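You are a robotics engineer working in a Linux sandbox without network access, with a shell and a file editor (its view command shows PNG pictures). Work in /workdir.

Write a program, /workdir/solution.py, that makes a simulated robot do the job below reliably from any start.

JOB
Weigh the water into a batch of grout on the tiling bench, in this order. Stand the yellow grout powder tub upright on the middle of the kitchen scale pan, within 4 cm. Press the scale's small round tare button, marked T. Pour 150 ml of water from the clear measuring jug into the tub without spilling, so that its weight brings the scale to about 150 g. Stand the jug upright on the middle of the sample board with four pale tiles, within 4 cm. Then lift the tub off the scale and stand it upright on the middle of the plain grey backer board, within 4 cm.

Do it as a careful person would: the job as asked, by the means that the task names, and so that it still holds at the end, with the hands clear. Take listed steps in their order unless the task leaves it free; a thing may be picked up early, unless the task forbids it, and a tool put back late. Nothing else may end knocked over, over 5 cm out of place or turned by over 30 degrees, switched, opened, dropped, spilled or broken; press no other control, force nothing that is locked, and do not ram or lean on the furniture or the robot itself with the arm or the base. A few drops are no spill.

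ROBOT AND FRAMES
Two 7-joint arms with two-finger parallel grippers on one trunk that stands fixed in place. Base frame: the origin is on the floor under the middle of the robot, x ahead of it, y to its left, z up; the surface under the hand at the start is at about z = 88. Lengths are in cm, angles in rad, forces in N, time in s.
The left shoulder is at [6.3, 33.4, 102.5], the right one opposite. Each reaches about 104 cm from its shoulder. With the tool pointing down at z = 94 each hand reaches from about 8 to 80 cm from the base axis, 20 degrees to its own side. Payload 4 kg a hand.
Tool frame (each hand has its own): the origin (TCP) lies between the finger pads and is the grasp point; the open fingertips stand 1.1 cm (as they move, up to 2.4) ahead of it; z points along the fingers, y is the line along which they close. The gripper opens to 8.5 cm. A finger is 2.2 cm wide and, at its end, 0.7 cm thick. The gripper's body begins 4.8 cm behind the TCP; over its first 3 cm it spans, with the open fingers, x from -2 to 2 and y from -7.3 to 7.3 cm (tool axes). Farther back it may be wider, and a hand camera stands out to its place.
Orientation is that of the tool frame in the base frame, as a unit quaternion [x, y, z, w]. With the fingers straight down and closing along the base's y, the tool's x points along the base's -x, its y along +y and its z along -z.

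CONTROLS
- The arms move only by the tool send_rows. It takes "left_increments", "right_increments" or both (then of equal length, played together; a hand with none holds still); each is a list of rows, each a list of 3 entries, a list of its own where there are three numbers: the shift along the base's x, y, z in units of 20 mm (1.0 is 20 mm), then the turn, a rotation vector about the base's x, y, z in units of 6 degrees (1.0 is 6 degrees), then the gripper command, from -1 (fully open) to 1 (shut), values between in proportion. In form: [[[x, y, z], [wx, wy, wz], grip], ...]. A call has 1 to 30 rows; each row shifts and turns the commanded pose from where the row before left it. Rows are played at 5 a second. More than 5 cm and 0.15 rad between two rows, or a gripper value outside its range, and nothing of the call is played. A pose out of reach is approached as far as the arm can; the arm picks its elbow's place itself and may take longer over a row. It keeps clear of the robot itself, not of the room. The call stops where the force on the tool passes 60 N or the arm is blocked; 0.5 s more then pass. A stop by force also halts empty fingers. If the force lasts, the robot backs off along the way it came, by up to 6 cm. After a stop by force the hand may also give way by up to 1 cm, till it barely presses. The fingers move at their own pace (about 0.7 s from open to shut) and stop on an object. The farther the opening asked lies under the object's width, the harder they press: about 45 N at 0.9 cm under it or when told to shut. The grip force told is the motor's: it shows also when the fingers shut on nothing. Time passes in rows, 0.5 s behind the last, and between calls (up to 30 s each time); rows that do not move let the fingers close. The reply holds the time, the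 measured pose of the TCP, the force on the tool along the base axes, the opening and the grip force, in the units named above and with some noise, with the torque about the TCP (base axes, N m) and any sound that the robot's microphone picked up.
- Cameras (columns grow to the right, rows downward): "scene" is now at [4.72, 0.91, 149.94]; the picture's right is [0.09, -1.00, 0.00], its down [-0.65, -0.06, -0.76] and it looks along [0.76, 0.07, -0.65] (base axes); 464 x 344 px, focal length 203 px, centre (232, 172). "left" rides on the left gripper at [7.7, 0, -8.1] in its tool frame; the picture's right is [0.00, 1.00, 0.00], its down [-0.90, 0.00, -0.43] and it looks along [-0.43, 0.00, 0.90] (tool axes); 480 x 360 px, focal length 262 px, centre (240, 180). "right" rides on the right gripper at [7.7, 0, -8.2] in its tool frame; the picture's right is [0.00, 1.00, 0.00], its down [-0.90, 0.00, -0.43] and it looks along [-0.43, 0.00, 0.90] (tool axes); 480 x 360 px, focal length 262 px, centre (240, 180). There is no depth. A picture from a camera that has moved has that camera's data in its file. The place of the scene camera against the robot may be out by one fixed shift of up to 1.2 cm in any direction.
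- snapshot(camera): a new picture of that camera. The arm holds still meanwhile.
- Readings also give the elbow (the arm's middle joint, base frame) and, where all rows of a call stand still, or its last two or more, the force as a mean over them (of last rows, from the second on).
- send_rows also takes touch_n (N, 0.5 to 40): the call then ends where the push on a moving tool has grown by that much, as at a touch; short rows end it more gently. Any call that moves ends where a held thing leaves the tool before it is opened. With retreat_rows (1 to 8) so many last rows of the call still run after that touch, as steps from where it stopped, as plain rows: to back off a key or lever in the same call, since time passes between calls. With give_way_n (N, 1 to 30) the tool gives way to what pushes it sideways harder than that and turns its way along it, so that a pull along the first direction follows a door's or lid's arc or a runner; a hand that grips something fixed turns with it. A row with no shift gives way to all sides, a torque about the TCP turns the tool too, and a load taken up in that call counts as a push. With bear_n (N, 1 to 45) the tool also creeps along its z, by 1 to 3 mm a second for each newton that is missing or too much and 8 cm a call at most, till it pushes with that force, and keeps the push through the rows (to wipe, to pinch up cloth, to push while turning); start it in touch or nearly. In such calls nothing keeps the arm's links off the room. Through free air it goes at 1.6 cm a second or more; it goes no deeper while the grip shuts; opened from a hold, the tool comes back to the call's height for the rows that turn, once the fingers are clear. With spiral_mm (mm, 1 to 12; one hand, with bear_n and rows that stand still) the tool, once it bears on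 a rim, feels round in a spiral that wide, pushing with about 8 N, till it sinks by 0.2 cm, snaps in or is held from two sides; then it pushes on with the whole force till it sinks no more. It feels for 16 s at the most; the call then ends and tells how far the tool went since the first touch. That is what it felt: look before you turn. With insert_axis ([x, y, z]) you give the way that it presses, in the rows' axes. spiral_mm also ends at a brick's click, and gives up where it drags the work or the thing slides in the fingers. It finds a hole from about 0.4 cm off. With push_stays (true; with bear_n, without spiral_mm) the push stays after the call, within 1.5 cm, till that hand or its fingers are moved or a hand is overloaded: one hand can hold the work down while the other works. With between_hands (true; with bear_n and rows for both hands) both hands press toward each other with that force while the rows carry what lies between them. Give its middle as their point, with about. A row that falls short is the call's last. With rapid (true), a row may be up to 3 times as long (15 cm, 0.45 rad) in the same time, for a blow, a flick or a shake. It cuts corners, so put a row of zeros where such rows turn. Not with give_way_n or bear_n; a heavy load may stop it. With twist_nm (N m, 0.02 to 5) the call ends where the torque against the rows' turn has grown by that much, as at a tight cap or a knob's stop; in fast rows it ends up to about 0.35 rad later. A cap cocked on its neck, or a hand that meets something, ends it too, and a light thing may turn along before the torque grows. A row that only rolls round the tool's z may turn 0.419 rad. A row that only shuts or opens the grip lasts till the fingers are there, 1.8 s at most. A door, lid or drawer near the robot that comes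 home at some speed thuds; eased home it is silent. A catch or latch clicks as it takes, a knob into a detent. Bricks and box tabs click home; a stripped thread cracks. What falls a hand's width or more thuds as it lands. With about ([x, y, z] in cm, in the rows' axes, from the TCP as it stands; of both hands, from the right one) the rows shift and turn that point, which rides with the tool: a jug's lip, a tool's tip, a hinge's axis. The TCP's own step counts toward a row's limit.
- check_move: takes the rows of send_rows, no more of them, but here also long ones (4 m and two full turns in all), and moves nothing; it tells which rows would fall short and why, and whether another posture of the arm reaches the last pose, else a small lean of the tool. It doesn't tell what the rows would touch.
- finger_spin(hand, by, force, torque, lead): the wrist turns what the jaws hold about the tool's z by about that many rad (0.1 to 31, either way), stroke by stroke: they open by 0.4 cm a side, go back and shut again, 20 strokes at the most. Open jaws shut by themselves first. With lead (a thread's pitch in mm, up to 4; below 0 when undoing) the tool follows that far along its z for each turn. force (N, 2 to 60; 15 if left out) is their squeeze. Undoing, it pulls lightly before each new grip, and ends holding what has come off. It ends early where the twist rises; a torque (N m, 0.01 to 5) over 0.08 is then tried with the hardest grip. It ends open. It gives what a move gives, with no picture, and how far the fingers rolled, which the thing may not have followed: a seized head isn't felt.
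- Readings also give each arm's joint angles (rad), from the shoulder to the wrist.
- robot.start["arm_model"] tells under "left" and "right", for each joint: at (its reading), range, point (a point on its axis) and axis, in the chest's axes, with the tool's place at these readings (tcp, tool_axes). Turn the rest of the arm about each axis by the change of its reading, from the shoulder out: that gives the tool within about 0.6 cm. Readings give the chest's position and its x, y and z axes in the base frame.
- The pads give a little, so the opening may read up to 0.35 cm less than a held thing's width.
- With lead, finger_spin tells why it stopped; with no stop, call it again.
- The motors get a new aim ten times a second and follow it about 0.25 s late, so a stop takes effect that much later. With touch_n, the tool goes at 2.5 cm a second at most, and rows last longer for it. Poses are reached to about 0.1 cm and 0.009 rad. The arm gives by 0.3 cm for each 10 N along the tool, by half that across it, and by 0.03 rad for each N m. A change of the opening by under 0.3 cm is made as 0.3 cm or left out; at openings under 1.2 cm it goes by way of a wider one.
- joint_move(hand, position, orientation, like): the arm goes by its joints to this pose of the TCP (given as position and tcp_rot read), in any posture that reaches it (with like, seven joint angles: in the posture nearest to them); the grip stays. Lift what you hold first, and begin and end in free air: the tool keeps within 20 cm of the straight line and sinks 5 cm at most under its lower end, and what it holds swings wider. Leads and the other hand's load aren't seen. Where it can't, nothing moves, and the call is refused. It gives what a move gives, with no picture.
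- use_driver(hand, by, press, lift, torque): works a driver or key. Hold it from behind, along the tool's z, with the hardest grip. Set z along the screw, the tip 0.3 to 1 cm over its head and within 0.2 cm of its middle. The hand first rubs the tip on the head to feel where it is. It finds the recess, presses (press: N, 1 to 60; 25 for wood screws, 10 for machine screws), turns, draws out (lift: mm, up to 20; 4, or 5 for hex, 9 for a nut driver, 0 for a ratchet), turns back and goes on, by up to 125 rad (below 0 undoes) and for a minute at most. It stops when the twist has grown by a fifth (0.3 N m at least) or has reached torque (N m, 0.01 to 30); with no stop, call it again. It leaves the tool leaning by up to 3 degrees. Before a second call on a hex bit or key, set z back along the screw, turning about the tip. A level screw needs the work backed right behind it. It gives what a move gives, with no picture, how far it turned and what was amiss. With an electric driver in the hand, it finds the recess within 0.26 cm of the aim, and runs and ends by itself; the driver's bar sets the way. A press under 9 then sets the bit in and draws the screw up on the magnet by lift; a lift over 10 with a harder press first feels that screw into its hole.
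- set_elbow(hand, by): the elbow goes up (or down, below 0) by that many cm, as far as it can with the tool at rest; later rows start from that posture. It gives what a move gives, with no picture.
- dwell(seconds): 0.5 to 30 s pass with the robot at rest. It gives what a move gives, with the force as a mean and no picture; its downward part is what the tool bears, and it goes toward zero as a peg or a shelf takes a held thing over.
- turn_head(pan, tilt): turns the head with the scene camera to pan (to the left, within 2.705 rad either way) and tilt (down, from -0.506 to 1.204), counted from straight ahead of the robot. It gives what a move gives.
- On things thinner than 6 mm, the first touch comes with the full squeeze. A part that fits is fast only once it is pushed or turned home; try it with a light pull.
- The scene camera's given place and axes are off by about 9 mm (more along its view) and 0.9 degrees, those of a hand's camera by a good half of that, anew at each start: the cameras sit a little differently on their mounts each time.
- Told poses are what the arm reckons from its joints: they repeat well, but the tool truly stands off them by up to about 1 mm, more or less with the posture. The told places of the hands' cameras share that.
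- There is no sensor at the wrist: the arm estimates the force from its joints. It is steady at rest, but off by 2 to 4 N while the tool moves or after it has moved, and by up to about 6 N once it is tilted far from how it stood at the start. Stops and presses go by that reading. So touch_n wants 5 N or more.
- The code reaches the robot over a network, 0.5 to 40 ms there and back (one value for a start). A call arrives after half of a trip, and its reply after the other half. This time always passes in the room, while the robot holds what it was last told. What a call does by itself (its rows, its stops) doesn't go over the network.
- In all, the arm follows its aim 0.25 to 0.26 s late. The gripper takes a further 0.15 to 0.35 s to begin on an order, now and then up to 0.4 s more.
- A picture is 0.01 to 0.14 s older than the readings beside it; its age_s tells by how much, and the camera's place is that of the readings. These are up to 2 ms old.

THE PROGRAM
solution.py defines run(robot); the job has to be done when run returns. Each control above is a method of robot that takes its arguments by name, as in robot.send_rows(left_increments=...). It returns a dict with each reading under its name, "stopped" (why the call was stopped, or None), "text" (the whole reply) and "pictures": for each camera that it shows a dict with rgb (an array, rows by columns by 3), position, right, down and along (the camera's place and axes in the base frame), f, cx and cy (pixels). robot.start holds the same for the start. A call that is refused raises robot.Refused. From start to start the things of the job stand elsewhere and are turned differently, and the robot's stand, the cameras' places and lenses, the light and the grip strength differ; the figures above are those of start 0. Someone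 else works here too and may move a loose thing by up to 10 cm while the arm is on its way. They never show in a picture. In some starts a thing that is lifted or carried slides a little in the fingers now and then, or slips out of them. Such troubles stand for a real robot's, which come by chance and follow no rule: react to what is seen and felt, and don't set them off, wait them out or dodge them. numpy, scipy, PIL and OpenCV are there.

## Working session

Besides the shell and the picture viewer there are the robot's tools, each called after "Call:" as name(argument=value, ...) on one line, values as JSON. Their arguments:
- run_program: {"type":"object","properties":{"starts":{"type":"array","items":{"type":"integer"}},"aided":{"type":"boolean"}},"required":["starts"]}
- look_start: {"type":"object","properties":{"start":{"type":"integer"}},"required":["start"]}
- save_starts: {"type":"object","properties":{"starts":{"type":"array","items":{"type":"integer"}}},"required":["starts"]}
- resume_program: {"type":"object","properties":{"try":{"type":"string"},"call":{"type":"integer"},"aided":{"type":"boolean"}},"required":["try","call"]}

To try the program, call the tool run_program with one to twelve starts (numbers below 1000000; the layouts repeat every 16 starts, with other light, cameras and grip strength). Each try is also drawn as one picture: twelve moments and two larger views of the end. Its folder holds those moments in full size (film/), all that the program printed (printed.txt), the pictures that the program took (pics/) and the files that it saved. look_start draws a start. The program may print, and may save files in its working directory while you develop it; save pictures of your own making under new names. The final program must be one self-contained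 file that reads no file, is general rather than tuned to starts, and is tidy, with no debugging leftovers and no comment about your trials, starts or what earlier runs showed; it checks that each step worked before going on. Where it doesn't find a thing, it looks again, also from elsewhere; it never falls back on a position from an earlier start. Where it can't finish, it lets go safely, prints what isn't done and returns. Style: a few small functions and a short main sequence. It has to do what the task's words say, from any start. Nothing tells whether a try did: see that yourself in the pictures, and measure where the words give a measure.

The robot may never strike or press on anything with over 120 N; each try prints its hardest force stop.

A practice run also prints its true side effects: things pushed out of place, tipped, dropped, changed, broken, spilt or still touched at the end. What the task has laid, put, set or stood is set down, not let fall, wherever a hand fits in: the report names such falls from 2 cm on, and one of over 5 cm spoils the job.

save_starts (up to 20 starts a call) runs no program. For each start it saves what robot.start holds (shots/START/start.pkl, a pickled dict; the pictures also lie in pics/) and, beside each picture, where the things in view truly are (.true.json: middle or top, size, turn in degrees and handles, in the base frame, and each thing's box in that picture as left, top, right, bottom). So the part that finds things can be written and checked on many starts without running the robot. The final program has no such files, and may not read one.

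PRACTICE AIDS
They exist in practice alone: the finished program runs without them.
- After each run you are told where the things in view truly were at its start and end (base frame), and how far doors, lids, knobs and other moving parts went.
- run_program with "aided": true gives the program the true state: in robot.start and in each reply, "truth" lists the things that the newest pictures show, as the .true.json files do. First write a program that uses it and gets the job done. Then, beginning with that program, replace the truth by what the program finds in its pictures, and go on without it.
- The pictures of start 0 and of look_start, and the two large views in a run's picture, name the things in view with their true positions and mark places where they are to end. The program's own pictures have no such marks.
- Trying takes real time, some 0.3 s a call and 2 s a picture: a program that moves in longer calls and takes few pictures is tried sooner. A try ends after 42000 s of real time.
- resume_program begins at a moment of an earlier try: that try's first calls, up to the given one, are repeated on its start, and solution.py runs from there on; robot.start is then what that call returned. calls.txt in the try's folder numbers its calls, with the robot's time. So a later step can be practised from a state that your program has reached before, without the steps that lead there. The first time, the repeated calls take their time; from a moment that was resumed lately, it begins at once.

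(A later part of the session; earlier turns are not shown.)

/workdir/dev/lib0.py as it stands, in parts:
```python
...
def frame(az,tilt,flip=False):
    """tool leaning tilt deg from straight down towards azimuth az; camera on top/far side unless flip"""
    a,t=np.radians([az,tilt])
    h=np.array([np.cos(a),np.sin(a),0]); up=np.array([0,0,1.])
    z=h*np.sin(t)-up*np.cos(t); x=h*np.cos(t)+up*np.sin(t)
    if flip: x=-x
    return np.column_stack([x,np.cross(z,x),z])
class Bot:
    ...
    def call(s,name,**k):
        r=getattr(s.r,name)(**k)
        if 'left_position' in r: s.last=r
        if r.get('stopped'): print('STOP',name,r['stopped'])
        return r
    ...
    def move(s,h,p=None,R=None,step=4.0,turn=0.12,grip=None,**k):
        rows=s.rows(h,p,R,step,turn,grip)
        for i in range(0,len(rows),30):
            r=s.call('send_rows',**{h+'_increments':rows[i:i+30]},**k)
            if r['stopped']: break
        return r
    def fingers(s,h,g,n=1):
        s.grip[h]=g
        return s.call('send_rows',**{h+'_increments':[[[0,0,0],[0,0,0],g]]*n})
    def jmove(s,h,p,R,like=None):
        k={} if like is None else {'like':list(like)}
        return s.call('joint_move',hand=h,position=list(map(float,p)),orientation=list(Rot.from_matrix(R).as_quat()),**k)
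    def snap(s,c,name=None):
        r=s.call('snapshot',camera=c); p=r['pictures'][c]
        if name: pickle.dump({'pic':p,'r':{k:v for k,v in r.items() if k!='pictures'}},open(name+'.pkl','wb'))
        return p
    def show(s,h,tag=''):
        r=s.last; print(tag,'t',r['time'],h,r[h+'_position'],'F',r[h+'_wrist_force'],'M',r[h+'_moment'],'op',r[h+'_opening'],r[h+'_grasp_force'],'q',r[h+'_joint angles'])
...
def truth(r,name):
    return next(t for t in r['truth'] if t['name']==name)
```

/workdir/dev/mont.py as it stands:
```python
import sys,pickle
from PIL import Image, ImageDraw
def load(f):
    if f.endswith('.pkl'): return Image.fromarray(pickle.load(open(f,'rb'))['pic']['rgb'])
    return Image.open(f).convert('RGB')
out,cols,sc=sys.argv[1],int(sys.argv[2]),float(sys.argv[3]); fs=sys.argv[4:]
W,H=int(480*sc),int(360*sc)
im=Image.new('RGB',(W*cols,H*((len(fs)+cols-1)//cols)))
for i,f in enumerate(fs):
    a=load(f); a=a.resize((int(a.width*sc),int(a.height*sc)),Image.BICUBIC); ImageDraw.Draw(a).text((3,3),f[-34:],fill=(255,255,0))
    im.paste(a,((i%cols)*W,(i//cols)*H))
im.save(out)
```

View /workdir/dev/m.png

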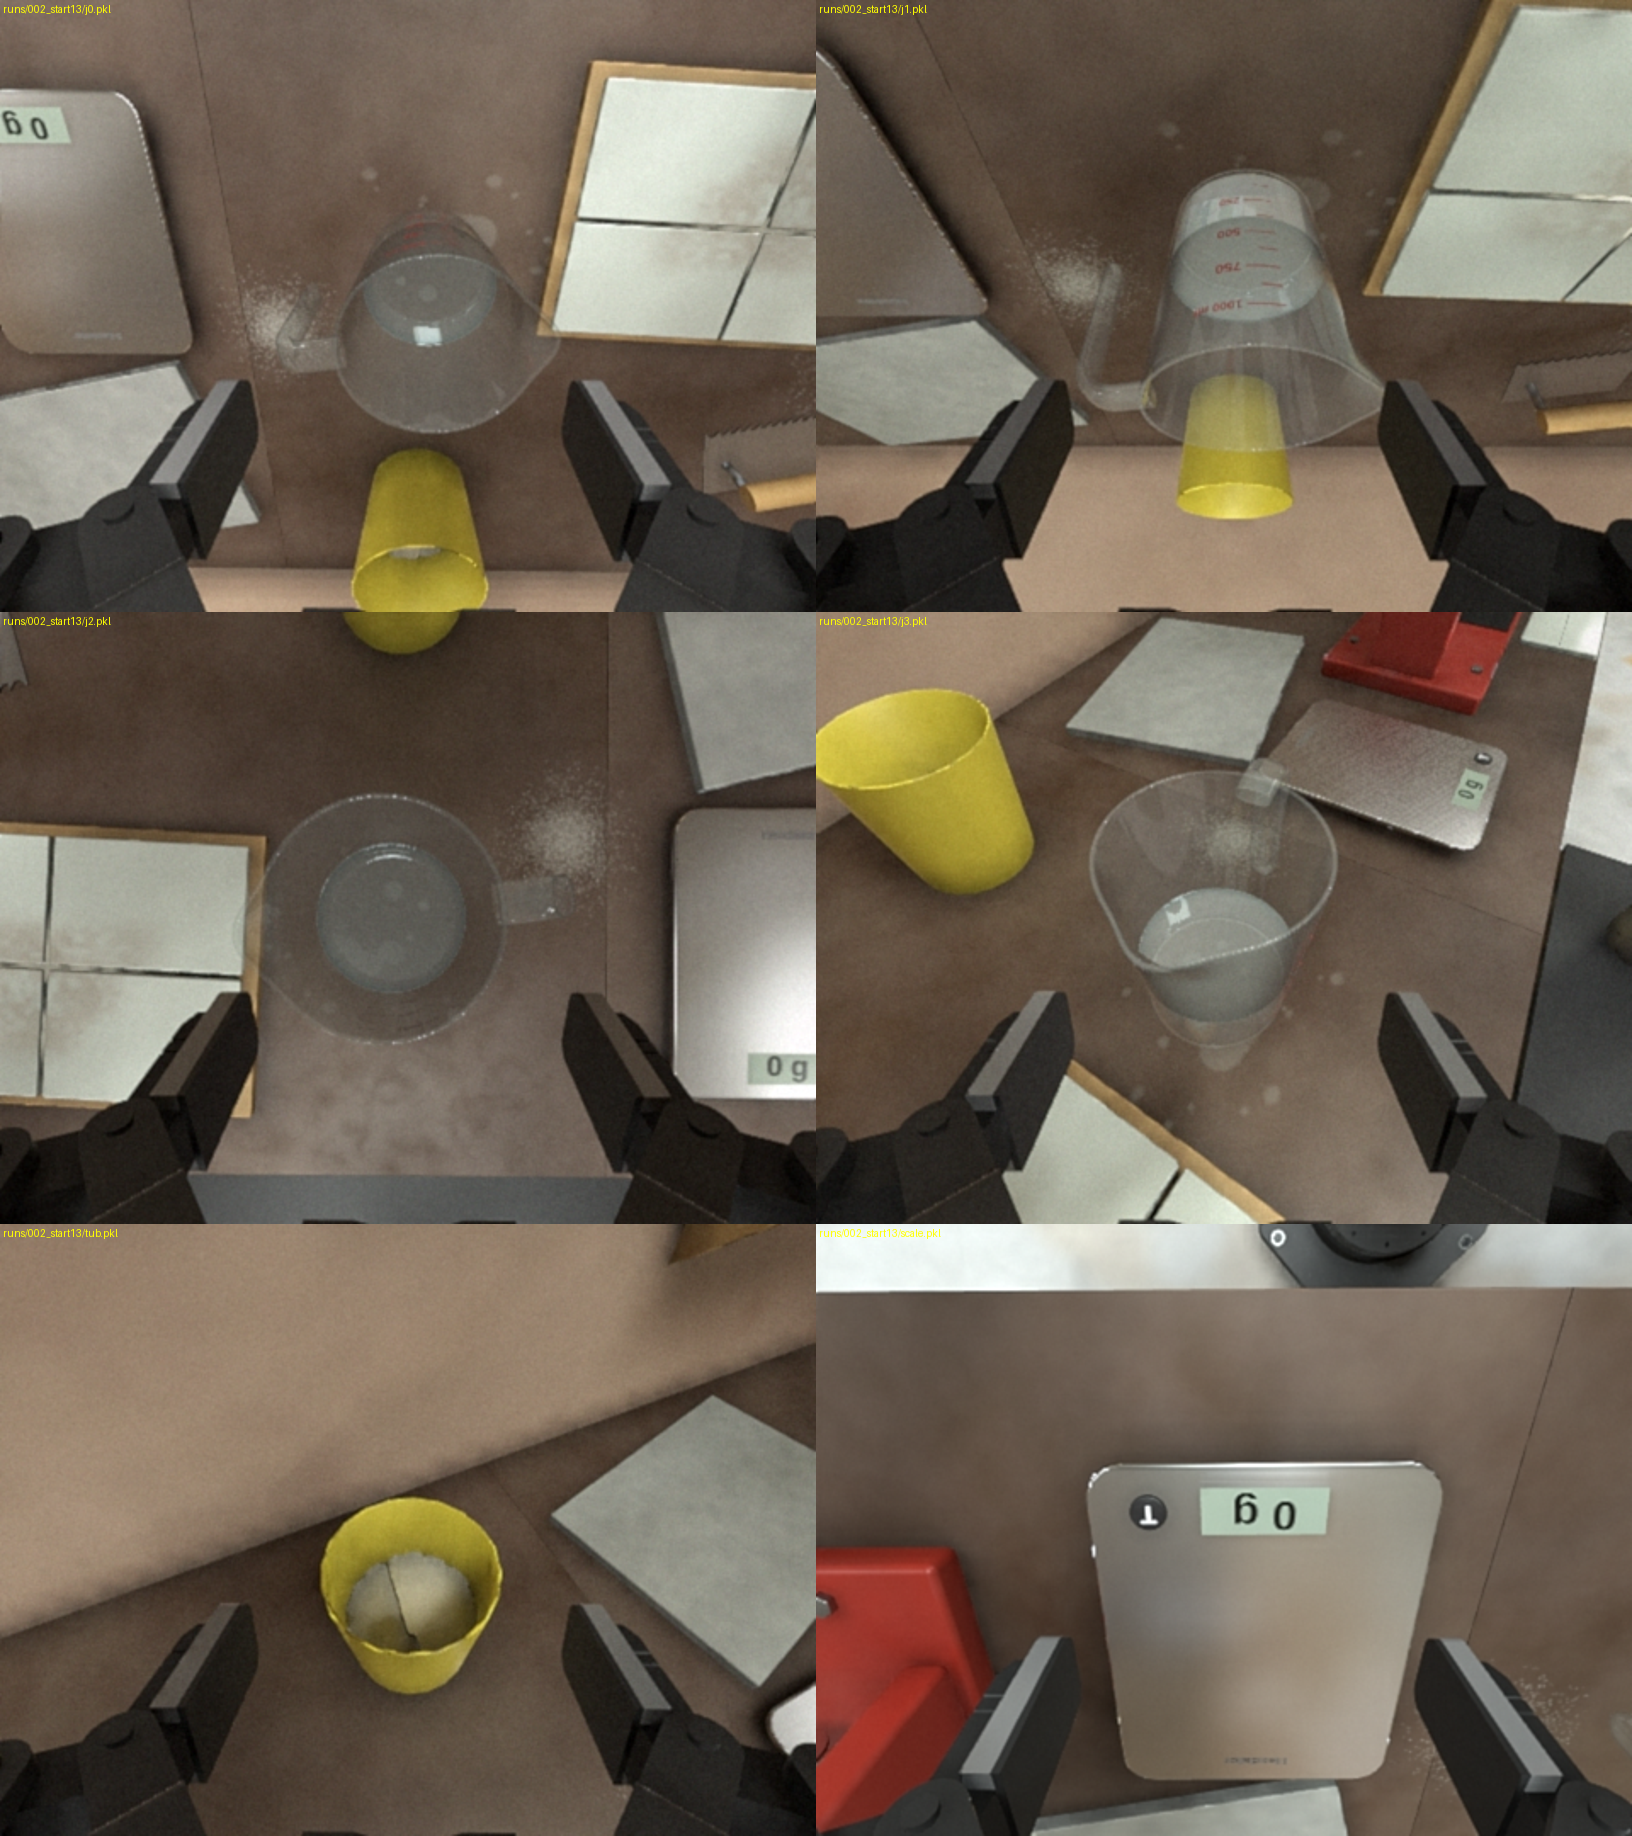

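```bash
cd /workdir; cat > dev/geo.py <<'E'
import numpy as np, cv2, pickle
def L(f): return pickle.load(open(f,'rb'))['pic']
def proj(p,P):
    d=np.asarray(P,float)-p['position']; z=d@p['along']
    return np.stack([p['cx']+p['f']*(d@p['right'])/z,p['cy']+p['f']*(d@p['down'])/z],-1)
def plane(p,o,u,v,ur,vr,s):
    U,V=np.meshgrid(np.arange(ur[0],ur[1],1/s),np.arange(vr[1],vr[0],-1/s))
    P=np.asarray(o)+U[...,None]*np.asarray(u)+V[...,None]*np.asarray(v)
    m=(proj(p,P)-0.5).astype(np.float32)
    im=cv2.remap(p['rgb'],m[...,0],m[...,1],cv2.INTER_CUBIC)
    im=np.clip((im.astype(float)-50)*2.2,0,255).astype(np.uint8)
    for a in range(int(np.ceil(ur[0])),int(ur[1])+1):
        for b in range(int(np.ceil(vr[0])),int(vr[1])+1):
            cv2.circle(im,(int((a-ur[0])*s),int((vr[1]-b)*s)),2 if a%5==0 and b%5==0 else 1,(255,0,0) if (a or b) else (0,255,0),-1)
    return im
E
cat > dev/g1.py <<'E'
import sys; sys.path.insert(0,'dev')
from geo import *
from PIL import Image
R='runs/002_start13/'
a=np.radians(-82); u=np.array([np.cos(a),np.sin(a),0]); v=np.cross([0,0,1],u)
A=plane(L(R+'j2.pkl'),[43.5,.5,102.5],u,v,(-12,10),(-9,9),32)
B=plane(L(R+'j1.pkl'),[43.5,.5,88],u,[0,0,1],(-12,10),(-2,16),32)
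C=plane(L(R+'j0.pkl'),[43.5,.5,102.5],u,v,(-12,10),(-9,9),32)
D=plane(L(R+'j1.pkl'),[43.5,.5,102.5],u,v,(-12,10),(-9,9),32)
Image.fromarray(np.vstack([np.hstack([A,B]),np.hstack([C,D])])).save('dev/m.png')
E
python3 dev/g1.py
```

```text
(no output)
```

View /workdir/dev/m.png

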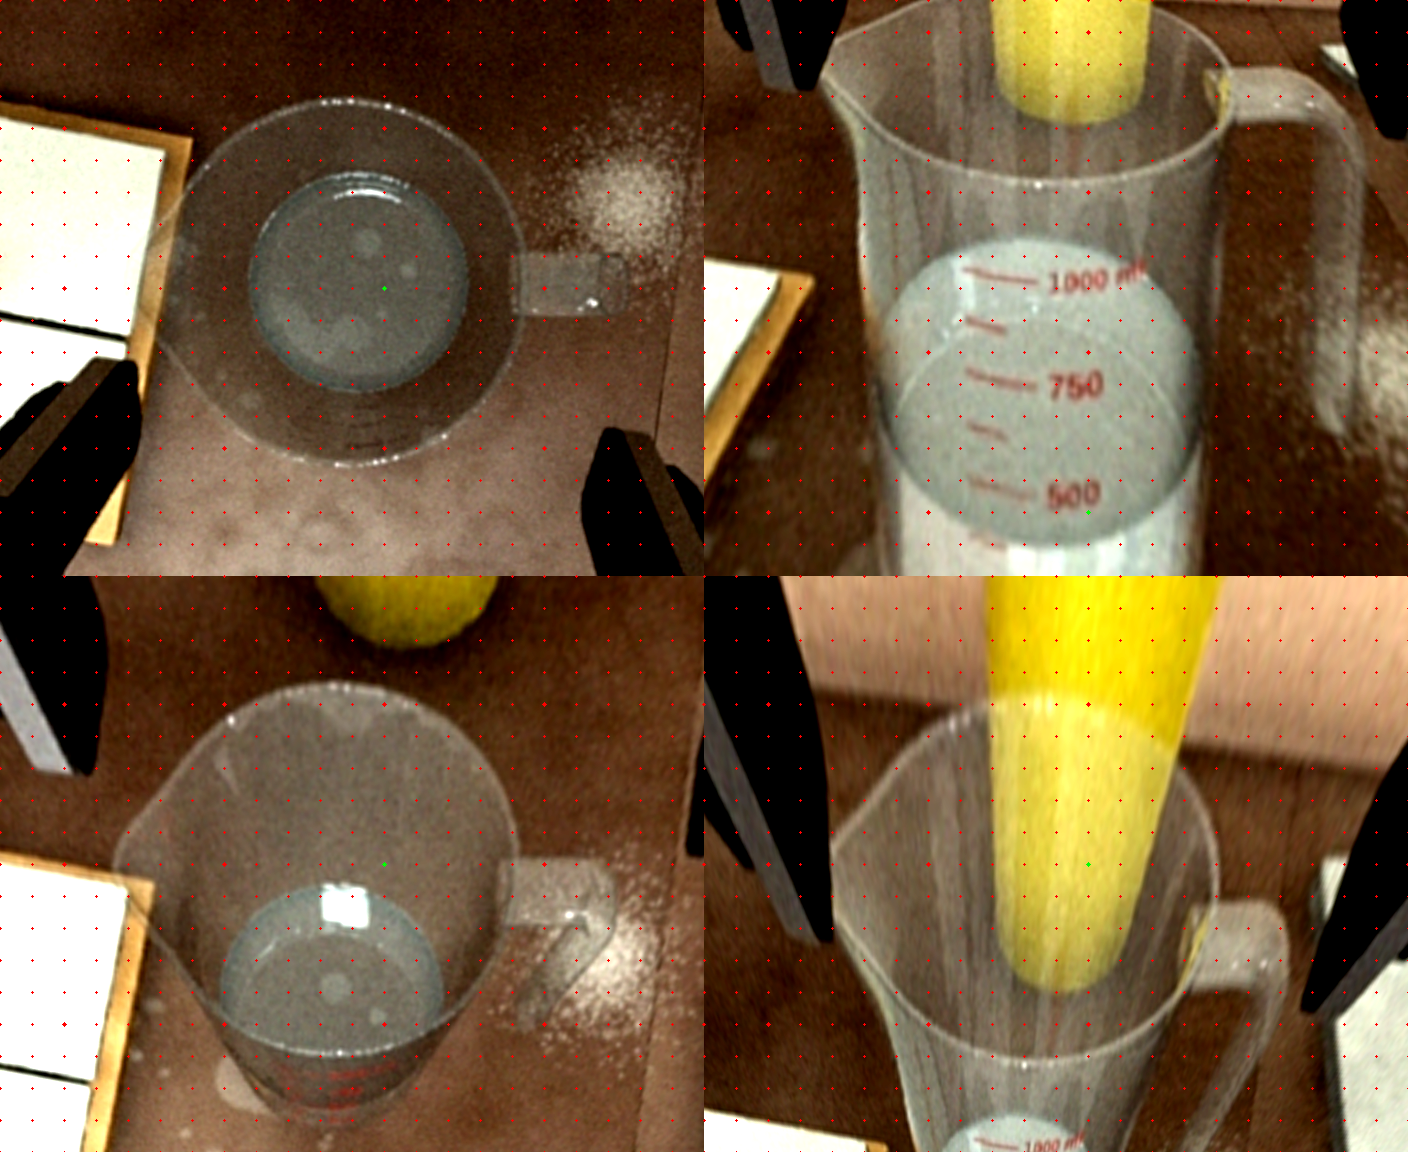

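```bash
cd /workdir; cat > dev/e2.py <<'E'
def jug(b):
    b.snap('scene'); t=truth(b.last,'measuring jug'); return t
def run(robot):
    b=Bot(robot); h='left'
    t=jug(b)
    b.call('turn_head',pan=0.0,tilt=0.9)
    for al,(u,z) in [(0,(9.2,11.0)),(25,(9.0,11.5)),(50,(9.2,11.5)),(50,(9.4,10.0)),(70,(9.2,9.0))]:
        t=jug(b); a=np.radians(t['yaw']); e=np.array([np.cos(a),np.sin(a),0])
        ax=np.array(t['centre'][:2]+[88.])-1.35*e
        R=frame(t['yaw']+180,al); p=ax+u*e+[0,0,z]
        try:
            if al==0: b.jmove(h,p-10*R[:,2]+[0,0,5],R)
        except robot.Refused as ex: print(al,ex); continue
        b.move(h,p-8*R[:,2],R,grip=0.0); b.snap(h,f'pre{al}_{z}')
        b.move(h,p,R,step=2); b.show(h,f'at {al}')
        b.fingers(h,1); b.show(h,'shut'); print(jug(b))
        b.move(h,p+[0,0,3],R,step=0.5); b.show(h,'lift'); print(jug(b)); b.snap(h,f'hold{al}_{z}')
        b.call('dwell',seconds=10); b.show(h,'10s'); print(jug(b))
        b.move(h,p,R,step=0.5);b.show(h,'down'); b.fingers(h,0.0); b.move(h,p-8*R[:,2],R); print(jug(b))
E
cat dev/lib0.py dev/e2.py > solution.py
```

```text
(no output)
```

Call:
run_program(starts=[9], aided=true)

```text
start 9: the program ran to its end; ended at 116 s after 78 calls; force stops 0; side effects: none; picture: runs/003_start9/film.png
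truly, at the start (base frame, cm): grout powder tub middle [78.7, -11.0, 94.0], turned -109.0 degrees; kitchen scale pan top [47.4, -33.6, 89.8], turned -90.0 degrees; kitchen scale tare button middle [37.0, -39.1, 89.9], slid to -0.0 (shut 0.0, open 0.2); measuring jug middle [46.3, -12.7, 95.2], turned 111.0 degrees; tiled sample board middle [43.8, 21.5, 89.0], turned -99.0 degrees; backer board middle [74.0, -40.6, 88.6], turned 90.0 degrees; grout sponge middle [42.0, 60.0, 90.5]; kitchen scale middle [45.6, -33.6, 88.9], turned -90.0 degrees; tile snapper carriage middle [49.6, -53.0, 100.6], slid to 0.0 (shut 0.0, open 34.5); scoring wheel middle [49.6, -53.0, 94.4], slid to -0.0 (shut 0.0, open 0.6); corner fixing block middle [76.1, -35.4, 122.2], turned -90.0 degrees; corner fixing block middle [76.1, -35.4, 129.5], turned -87.0 degrees; lever connector middle [76.7, -43.2, 121.7], turned 3.0 degrees; corner fixing block middle [76.1, -35.4, 136.8], turned -93.0 degrees; lever connector middle [76.7, -43.2, 129.0], turned 2.0 degrees
truly, at the end (base frame, cm): grout powder tub middle [78.7, -11.0, 94.0], turned -109.0 degrees; kitchen scale pan top [47.4, -33.6, 89.8], turned -90.0 degrees; kitchen scale tare button middle [37.0, -39.1, 89.9], slid to -0.0 (shut 0.0, open 0.2); measuring jug middle [46.1, -12.1, 95.2], turned 112.0 degrees; tiled sample board middle [43.8, 21.5, 89.0], turned -99.0 degrees; backer board middle [74.0, -40.6, 88.6], turned 90.0 degrees; kitchen scale middle [45.6, -33.6, 88.9], turned -90.0 degrees; tile snapper carriage middle [49.6, -53.0, 100.6], slid to 0.0 (shut 0.0, open 34.5); scoring wheel middle [49.6, -53.0, 94.4], slid to -0.0 (shut 0.0, open 0.6); corner fixing block middle [76.1, -35.4, 122.2], turned -90.0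 degrees; notched trowel middle [69.6, 32.4, 91.0], turned 105.0 degrees; lever connector middle [76.7, -43.2, 121.7], turned 3.0 degrees
truly, parts that move: kitchen scale tare button slides from 0 (shut) to 2 (open) mm: -0 at the start, -0 to -0 on the way, -0 at the end; tile snapper carriage slides from 0 (shut) to 345 (open) mm: 0 at the start, 0 to 0 on the way, 0 at the end; scoring wheel slides from 0 (shut) to 6 (open) mm: -0 at the start, -0 to -0 on the way, -0 at the end
 95.2], 'size': [17.3, 12.0, 14.5], 'yaw': 111.0, 'tilt': 0, 'foot_top_z': [88.0, 102.5], 'handles': [[43.2, -5.0, 96.0]]}
lift t 78.7 left [43.28, -5.02, 100.87] F [-2.0, 2.7, -2.0] M [0.13, -0.46, 0.31] op 2.16 20.3 q [0.007, 0.323, -0.62, 2.08, -1.337, 0.319, 1.883]
{'name': 'measuring jug', 'centre': [46.0, -12.0, 96.4], 'size': [17.3, 12.0, 14.5], 'yaw': 111.0, 'tilt': 12, 'foot_top_z': [87.5, 105.4], 'handles': [[43.2, -4.8, 98.9]]}
10s t 89.3 left [43.29, -5.0, 100.89] F [-2.0, 2.5, -1.6] M [0.11, -0.47, 0.33] op 2.16 20.8 q [0.005, 0.325, -0.62, 2.082, -1.34, 0.321, 1.887]
{'name': 'measuring jug', 'centre': [46.0, -12.0, 96.4], 'size': [17.3, 12.0, 14.5], 'yaw': 111.0, 'tilt': 13, 'foot_top_z': [87.5, 105.4], 'handles': [[43.2, -4.8, 98.9]]}
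down t 91.1 left [43.24, -4.88, 98.1] F [-3.3, 2.9, 1.3] M [0.19, -0.54, 0.31] op 2.16 20.5 q [-0.03, 0.405, -0.682, 2.138, -1.721, 0.26, 2.313]
{'name': 'measuring jug', 'centre': [46.2, -12.3, 95.2], 'size': [17.3, 12.0, 14.5], 'yaw': 112.0, 'tilt': 0, 'foot_top_z': [88.0, 102.5], 'handles': [[43.2, -4.8, 96.0]]}
at 70 t 97.1 left [43.28, -5.1, 97.07] F [-4.7, 2.6, 2.8] M [0.41, -0.5, 0.67] op 4.24 0.1 q [0.248, 0.564, -0.199, 2.375, -2.325, 1.0, 3.061]
shut t 98.9 left [43.26, -5.08, 96.98] F [-4.3, 2.3, 2.1] M [0.56, -0.77, 0.71] op 2.16 20.4 q [0.248, 0.565, -0.199, 2.377, -2.325, 1.002, 3.061]
{'name': 'measuring jug', 'centre': [46.2, -12.3, 95.3], 'size': [17.3, 12.0, 14.5], 'yaw': 111.0, 'tilt': 0, 'foot_top_z': [88.0, 102.5], 'handles': [[43.2, -4.8, 96.0]]}
lift t 100.9 left [43.27, -4.98, 100.07] F [-4.2, 4.9, -0.6] M [0.55, -0.52, 0.37] op 2.16 20.7 q [0.232, 0.459, -0.213, 2.354, -2.265, 0.918, 2.939]
{'name': 'measuring jug', 'centre': [46.0, -11.8, 96.5], 'size': [17.3, 12.0, 14.5], 'yaw': 112.0, 'tilt': 13, 'foot_top_z': [87.4, 105.6], 'handles': [[43.2, -4.7, 99.1]]}
10s t 111.5 left [43.27, -4.96, 100.04] F [-4.3, 4.9, 0.9] M [0.48, -0.53, 0.4] op 2.16 20.9 q [0.23, 0.464, -0.211, 2.356, -2.267, 0.927, 2.943]
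{'name': 'measuring jug', 'centre': [46.1, -11.7, 96.5], 'size': [17.3, 12.0, 14.5], 'yaw': 112.0, 'tilt': 13, 'foot_top_z': [87.4, 105.6], 'handles': [[43.2, -4.6, 99.1]]}
down t 113.5 left [43.19, -4.99, 97.11] F [-2.1, 3.9, 2.1] M [0.18, -0.5, 0.31] op 2.16 20.4 q [0.255, 0.567, -0.182, 2.382, -2.321, 1.021, 3.06]
{'name': 'measuring jug', 'centre': [46.1, -12.1, 95.2], 'size': [17.3, 12.0, 14.5], 'yaw': 112.0, 'tilt': 0, 'foot_top_z': [88.0, 102.5], 'handles': [[43.1, -4.6, 96.0]]}
```

```bash
cd /workdir; R=runs/003_start9; sed -e "s/'name': 'measuring jug', //; s/'size': \[17.3, 12.0, 14.5\], //" $R/printed.txt | cut -c1-150 | head -32;  python3 dev/mont.py dev/m.png 3 1.1 $R/pre0_11.0.pkl $R/pre25_11.5.pkl $R/pre50_11.5.pkl $R/hold0_11.0.pkl $R/hold25_11.5.pkl $R/hold50_11.5.pkl
```

```text
at 0 t 13.2 left [43.51, -5.38, 99.06] F [-1.5, -0.1, 2.6] M [0.08, -0.19, 0.28] op 4.24 0.1 q [0.716, 0.586, -0.143, 1.234, 0.084, 1.323, 0.344]
shut t 14.5 left [43.5, -5.38, 99.06] F [-0.6, -0.3, 2.1] M [0.11, -0.16, 0.37] op 2.21 20.7 q [0.717, 0.586, -0.143, 1.234, 0.084, 1.321, 0.344]
{'centre': [46.3, -12.7, 95.3], 'yaw': 111.0, 'tilt': 0, 'foot_top_z': [88.0, 102.5], 'handles': [[43.4, -5.2, 96.0]]}
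lift t 16.2 left [43.49, -5.45, 102.01] F [-0.3, 1.2, -1.1] M [-0.01, 0.06, 0.07] op 2.21 21.0 q [0.719, 0.574, -0.147, 1.159, 0.082, 1.412, 0.353]
{'centre': [46.1, -12.3, 96.5], 'yaw': 111.0, 'tilt': 13, 'foot_top_z': [87.5, 105.4], 'handles': [[43.3, -5.1, 98.9]]}
10s t 26.8 left [43.48, -5.45, 102.01] F [-0.3, 1.6, -0.8] M [-0.06, 0.05, 0.07] op 2.21 20.9 q [0.719, 0.574, -0.147, 1.161, 0.082, 1.41, 0.353]
{'centre': [46.1, -12.3, 96.5], 'yaw': 111.0, 'tilt': 13, 'foot_top_z': [87.5, 105.4], 'handles': [[43.3, -5.1, 98.9]]}
down t 28.8 left [43.44, -5.3, 99.07] F [-1.9, 0.7, 2.5] M [0.18, -0.17, 0.0] op 2.21 20.5 q [0.71, 0.59, -0.148, 1.229, 0.082, 1.33, 0.353]
{'centre': [46.2, -12.6, 95.2], 'yaw': 111.0, 'tilt': 0, 'foot_top_z': [88.0, 102.5], 'handles': [[43.4, -5.1, 96.0]]}
at 25 t 34.2 left [43.51, -5.46, 99.46] F [-2.6, 2.1, 2.1] M [-0.05, -0.31, 0.25] op 4.29 0.0 q [0.489, 0.36, -0.248, 1.7, -0.183, 0.716, 0.621]
shut t 35.8 left [43.5, -5.44, 99.47] F [-2.9, 2.8, 2.9] M [-0.06, -0.15, 0.23] op 2.21 20.9 q [0.489, 0.36, -0.248, 1.702, -0.183, 0.714, 0.621]
{'centre': [46.2, -12.6, 95.2], 'yaw': 111.0, 'tilt': 0, 'foot_top_z': [88.0, 102.5], 'handles': [[43.4, -5.1, 96.0]]}
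lift t 37.8 left [43.39, -5.46, 102.46] F [-0.8, 1.2, -0.6] M [-0.08, -0.15, 0.1] op 2.21 20.3 q [0.49, 0.326, -0.244, 1.644, -0.175, 0.803, 0.599]
{'centre': [45.9, -12.0, 96.5], 'yaw': 111.0, 'tilt': 13, 'foot_top_z': [87.4, 105.5], 'handles': [[43.2, -4.8, 99.0]]}
10s t 48.4 left [43.4, -5.45, 102.46] F [-1.1, 2.3, 1.1] M [-0.11, -0.16, 0.11] op 2.21 21.1 q [0.49, 0.326, -0.246, 1.644, -0.176, 0.803, 0.599]
{'centre': [45.9, -12.0, 96.5], 'yaw': 111.0, 'tilt': 13, 'foot_top_z': [87.4, 105.5], 'handles': [[43.2, -4.8, 99.0]]}
down t 50.1 left [43.42, -5.48, 99.5] F [-2.5, 4.6, 1.5] M [-0.28, -0.49, 0.14] op 2.21 20.8 q [0.49, 0.356, -0.248, 1.707, -0.178, 0.707, 0.606]
{'centre': [46.2, -12.6, 95.2], 'yaw': 111.0, 'tilt': 0, 'foot_top_z': [88.0, 102.5], 'handles': [[43.3, -5.1, 96.0]]}
at 50 t 55.4 left [43.31, -5.38, 99.42] F [-1.8, 2.6, 1.4] M [-0.03, -0.45, 0.12] op 4.24 0.0 q [-0.049, 0.386, -0.721, 2.1, -1.475, 0.243, 2.046]
shut t 56.5 left [43.35, -5.27, 99.47] F [-2.8, 2.1, 0.5] M [0.02, -0.62, 0.37] op 2.16 20.6 q [-0.051, 0.384, -0.717, 2.098, -1.466, 0.246, 2.037]
{'centre': [46.2, -12.6, 95.2], 'yaw': 111.0, 'tilt': 0, 'foot_top_z': [88.0, 102.5], 'handles': [[43.3, -5.1, 96.0]]}
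lift t 58.4 left [43.45, -5.3, 102.4] F [-3.3, 1.9, -2.4] M [0.29, -0.39, 0.4] op 2.16 21.0 q [0.002, 0.298, -0.628, 2.054, -1.229, 0.333, 1.751]
{'centre': [45.9, -11.8, 96.5], 'yaw': 111.0, 'tilt': 13, 'foot_top_z': [87.5, 105.4], 'handles': [[43.2, -4.6, 98.9]]}
10s t 69.0 left [43.45, -5.29, 102.39] F [-3.3, 1.8, -2.0] M [0.24, -0.4, 0.39] op 2.16 21.0 q [-0.002, 0.298, -0.632, 2.054, -1.234, 0.332, 1.756]
{'centre': [45.9, -11.8, 96.5], 'yaw': 111.0, 'tilt': 13, 'foot_top_z': [87.5, 105.4], 'handles': [[43.2, -4.6, 98.9]]}
down t 71.0 left [43.45, -5.23, 99.64] F [-2.3, 2.7, 1.0] M [0.08, -0.68, 0.46] op 2.16 21.0 q [-0.072, 0.391, -0.737, 2.101, -1.504, 0.25, 2.089]
{'centre': [46.1, -12.5, 95.2], 'yaw': 111.0, 'tilt': 0, 'foot_top_z': [88.0, 102.5], 'handles': [[43.3, -5.0, 96.0]]}
at 50 t 75.7 left [43.18, -5.09, 97.95] F [-2.2, 3.4, 1.2] M [-0.05, -0.49, 0.04] op 4.24 0.1 q [-0.003, 0.403, -0.648, 2.135, -1.712, 0.279, 2.304]
shut t 76.8 left [43.17, -5.04, 97.98] F [-1.7, 3.3, 1.4] M [0.09, -0.39, 0.21] op 2.16 20.9 q [-0.002, 0.401, -0.646, 2.136, -1.714, 0.281, 2.307]
{'centre': [46.1, -12.5, 95.2], 'yaw': 111.0, 'tilt': 0, 'foot_top_z': [88.0, 102.5], 'handles': [[43.2, -5.0, 96.0]]}
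lift t 78.7 left [43.28, -5.02, 100.87] F [-2.0, 2.7, -2.0] M [0.13, -0.46, 0.31] op 2.16 20.3 q [0.007, 0.323, -0.62, 2.08, -1.337, 0.319, 1.883]
{'centre': [46.0, -12.0, 96.4], 'yaw': 111.0, 'tilt': 12, 'foot_top_z': [87.5, 105.4], 'handles': [[43.2, -4.8, 98.9]]}
```

View /workdir/dev/m.png

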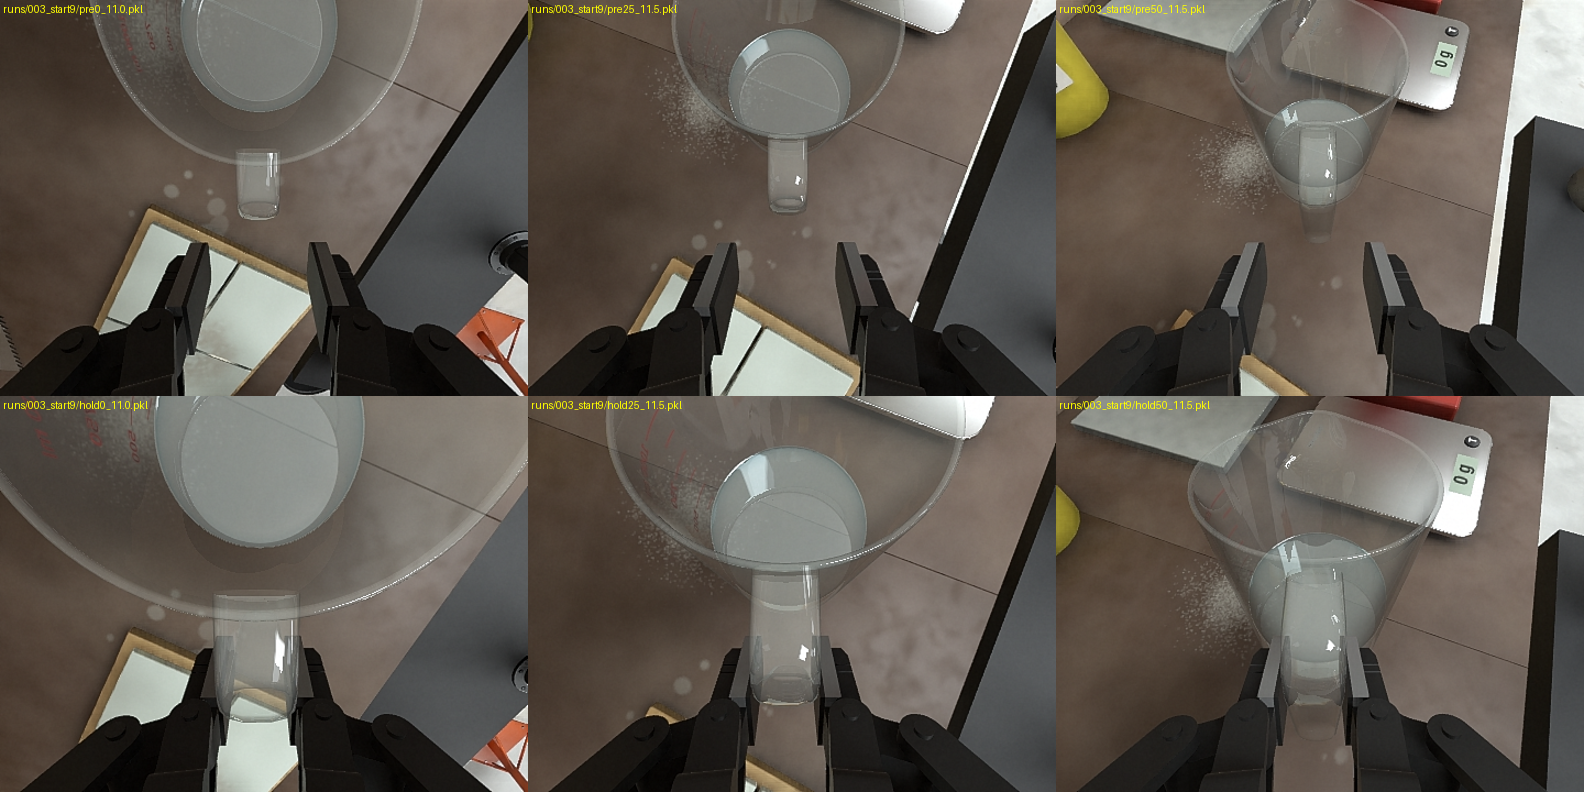

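```bash
cd /workdir; cat > dev/e3.py <<'E'
def see(b,n,tag=''):
    b.snap('scene',tag or None); t=truth(b.last,n); print('   ',tag,t['centre'],t['yaw'],'tilt',t['tilt'],t['foot_top_z']); return t
def run(robot):
    b=Bot(robot); h='left'; n='measuring jug'
    b.call('turn_head',pan=0.0,tilt=0.9)
    b.move('right',[34,-45,121])
    first=True
    for tau,z,back in [(60,9.0,1.0),(75,9.5,1.0),(50,9.0,1.2)]:
        t=see(b,n); a=np.radians(t['yaw']); e=np.array([np.cos(a),np.sin(a),0])
        ax=np.array(t['centre'][:2]+[88.])-1.35*e
        R=frame(t['yaw']-90,tau); p=ax+9.4*e+[0,0,z]-back*R[:,2]
        if first: b.jmove(h,p-8*R[:,2]+[0,0,5],R); first=False
        b.move(h,p-7*R[:,2],R,grip=0.35); b.snap(h,f'pre{tau}')
        b.move(h,p,R,step=1); b.show(h,f'at {tau}'); see(b,n); b.snap(h,f'at{tau}')
        b.fingers(h,1); b.show(h,'shut'); see(b,n)
        b.move(h,p+[0,0,4],R,step=0.5); b.show(h,'lift'); see(b,n,f'sc{tau}'); b.snap(h,f'hold{tau}')
        b.call('dwell',seconds=10); see(b,n)
        b.move(h,p,R,step=0.5);b.show(h,'down'); b.fingers(h,0.35); b.move(h,p-8*R[:,2],R); see(b,n)
    b.move(h,p-8*R[:,2]+[0,20,20],R)
    h='right'; n='grout powder tub'; first=True
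    for tau,depth in [(55,0.3),(45,0.7),(35,1.0)]:
        t=see(b,n); az=10; a=np.radians(az-90); e=np.array([np.cos(a),np.sin(a),0])
        R=frame(az,tau); p=np.array(t['centre'][:2]+[100-depth])+5.6*e
        if first: b.jmove(h,p+[-10,0,12],R); first=False
        b.move(h,p+[0,0,5],R,grip=0.2)
        b.move(h,p,R,step=1); b.show(h,f'at {tau}'); see(b,n)
        b.fingers(h,1); b.show(h,'shut'); see(b,n)
        b.move(h,p+[0,0,4],R,step=0.5); b.show(h,'lift'); see(b,n); b.snap(h,f'tub{tau}')
        b.call('dwell',seconds=10); see(b,n)
        b.move(h,p,R,step=0.5);b.show(h,'down'); b.fingers(h,0.2); b.move(h,p+[0,0,5],R); see(b,n)
E
cat dev/lib0.py dev/e3.py > solution.py
```

```text
(no output)
```

Call:
run_program(starts=[9], aided=true)

```text
start 9: the program ran to its end; ended at 153 s after 101 calls; force stops 0; side effects: none; picture: runs/004_start9/film.png
truly, at the start (base frame, cm): grout powder tub middle [78.7, -11.0, 94.0], turned -109.0 degrees; kitchen scale pan top [47.4, -33.6, 89.8], turned -90.0 degrees; kitchen scale tare button middle [37.0, -39.1, 89.9], slid to -0.0 (shut 0.0, open 0.2); measuring jug middle [46.3, -12.7, 95.2], turned 111.0 degrees; tiled sample board middle [43.8, 21.5, 89.0], turned -99.0 degrees; backer board middle [74.0, -40.6, 88.6], turned 90.0 degrees; grout sponge middle [42.0, 60.0, 90.5]; kitchen scale middle [45.6, -33.6, 88.9], turned -90.0 degrees; tile snapper carriage middle [49.6, -53.0, 100.6], slid to 0.0 (shut 0.0, open 34.5); scoring wheel middle [49.6, -53.0, 94.4], slid to -0.0 (shut 0.0, open 0.6); corner fixing block middle [76.1, -35.4, 122.2], turned -90.0 degrees; corner fixing block middle [76.1, -35.4, 129.5], turned -87.0 degrees; lever connector middle [76.7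, -43.2, 121.7], turned 3.0 degrees; corner fixing block middle [76.1, -35.4, 136.8], turned -93.0 degrees; lever connector middle [76.7, -43.2, 129.0], turned 2.0 degrees
truly, at the end (base frame, cm): grout powder tub middle [80.1, -10.8, 94.0], turned -126.0 degrees; kitchen scale pan top [47.4, -33.6, 89.8], turned -90.0 degrees; kitchen scale tare button middle [37.0, -39.1, 89.9], slid to -0.0 (shut 0.0, open 0.2); measuring jug middle [46.7, -12.5, 95.2], turned 115.0 degrees; tiled sample board middle [43.8, 21.5, 89.0], turned -99.0 degrees; backer board middle [74.0, -40.6, 88.6], turned 90.0 degrees; bottom second bits cabinet drawer middle [81.1, -45.1, 122.9], slid to 0.0 (shut 0.0, open 12.5); kitchen scale middle [45.6, -33.6, 88.9], turned -90.0 degrees; bottom third bits cabinet drawer middle [81.1, -54.8, 122.9], slid to 0.0 (shut 0.0, open 12.5)
truly, parts that move: kitchen scale tare button slides from 0 (shut) to 2 (open) mm: -0 at the start, -0 to -0 on the way, -0 at the end; tile snapper carriage slides from 0 (shut) to 345 (open) mm: 0 at the start, 0 to 0 on the way, 0 at the end; scoring wheel slides from 0 (shut) to 6 (open) mm: -0 at the start, -0 to -0 on the way, -0 at the end; bottom left bits cabinet drawer slides from 0 (shut) to 125 (open) mm: 0 at the start, 0 to 0 on the way, 0 at the end; bottom second bits cabinet drawer slides from 0 (shut) to 125 (open) mm: 0 at the start, 0 to 0 on the way, 0 at the end; bottom third bits cabinet drawer slides from 0 (shut) to 125 (open) mm: 0 at the start, 0 to 0 on the way, 0 at the end
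t 90.2 right [79.6, -16.48, 99.78] F [1.8, 1.8, 1.0] M [-0.2, 0.2, -0.03] op 0.77 20.9 q [0.161, 0.642, -0.129, 1.578, -1.239, -0.122, 1.243]
     [78.9, -10.7, 94.0] -111.0 tilt 0 [88.0, 100.0]
lift t 92.4 right [79.65, -16.43, 103.56] F [2.2, 0.2, -5.4] M [-0.17, -0.18, -0.05] op 0.72 21.3 q [0.562, 0.618, 0.513, 1.539, -1.262, 0.202, 1.051]
     [79.1, -11.1, 97.3] -111.0 tilt 5 [90.6, 104.0]
     [79.1, -11.2, 97.3] -111.0 tilt 5 [90.6, 104.1]
down t 105.1 right [79.72, -16.6, 99.92] F [2.0, -0.2, 2.5] M [-0.07, 0.36, 0.21] op 0.72 20.7 q [0.154, 0.641, -0.129, 1.569, -1.33, -0.106, 1.335]
     [79.0, -10.8, 94.0] -111.0 tilt 0 [88.0, 100.0]
     [79.0, -10.8, 94.0] -111.0 tilt 0 [88.0, 100.0]
at 45 t 112.0 right [79.97, -16.18, 99.26] F [1.5, 0.5, 1.3] M [-0.23, 0.21, 0.18] op 3.36 0.1 q [-0.115, 0.77, -0.668, 1.36, -2.033, -0.522, 2.276]
     [79.0, -10.8, 94.0] -111.0 tilt 0 [88.0, 100.0]
shut t 113.2 right [79.92, -16.15, 99.27] F [2.5, 1.0, -0.5] M [0.05, 0.17, 0.11] op 0.8 20.7 q [-0.117, 0.771, -0.674, 1.36, -2.039, -0.525, 2.279]
     [79.2, -10.4, 94.0] -114.0 tilt 0 [88.0, 100.0]
lift t 115.7 right [80.11, -16.41, 103.35] F [-0.1, 1.1, -5.3] M [-0.36, -0.23, -0.13] op 0.67 21.1 q [-0.145, 0.745, -0.745, 1.299, -2.096, -0.616, 2.367]
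     [79.7, -11.1, 97.6] -115.0 tilt 5 [90.8, 104.4]
     [79.6, -11.1, 97.5] -115.0 tilt 6 [90.8, 104.3]
down t 128.6 right [79.94, -16.33, 99.73] F [2.4, -0.5, 3.4] M [0.07, 0.42, 0.16] op 0.67 20.8 q [-0.127, 0.766, -0.686, 1.365, -2.023, -0.524, 2.262]
     [79.5, -10.8, 94.0] -119.0 tilt 0 [88.0, 100.0]
     [79.5, -10.8, 94.0] -119.0 tilt 0 [88.0, 100.0]
at 35 t 134.0 right [80.53, -16.37, 99.06] F [2.4, 0.1, 0.4] M [-0.14, 0.37, 0.2] op 3.44 0.2 q [-0.124, 0.885, -0.838, 1.101, -2.187, -0.855, 2.552]
     [79.5, -10.8, 94.0] -119.0 tilt 0 [88.0, 100.0]
shut t 135.3 right [80.5, -16.33, 99.09] F [1.8, 0.4, 2.1] M [0.11, 0.49, 0.04] op 0.72 20.6 q [-0.129, 0.888, -0.846, 1.098, -2.196, -0.857, 2.557]
     [80.0, -10.5, 94.0] -125.0 tilt 0 [88.0, 100.1]
lift t 137.5 right [80.54, -16.4, 102.97] F [-0.1, -0.5, -5.0] M [-0.16, -0.03, -0.06] op 0.67 20.7 q [-0.108, 0.855, -0.853, 1.019, -2.238, -0.944, 2.621]
     [80.2, -11.0, 97.5] -125.0 tilt 5 [90.8, 104.2]
     [80.2, -11.0, 97.5] -125.0 tilt 5 [90.8, 104.1]
down t 150.2 right [80.43, -16.34, 99.58] F [2.4, 1.0, 4.1] M [-0.18, 0.48, 0.07] op 0.67 21.0 q [-0.129, 0.876, -0.838, 1.101, -2.204, -0.852, 2.56]
     [80.1, -10.8, 94.0] -126.0 tilt 0 [88.0, 100.0]
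```

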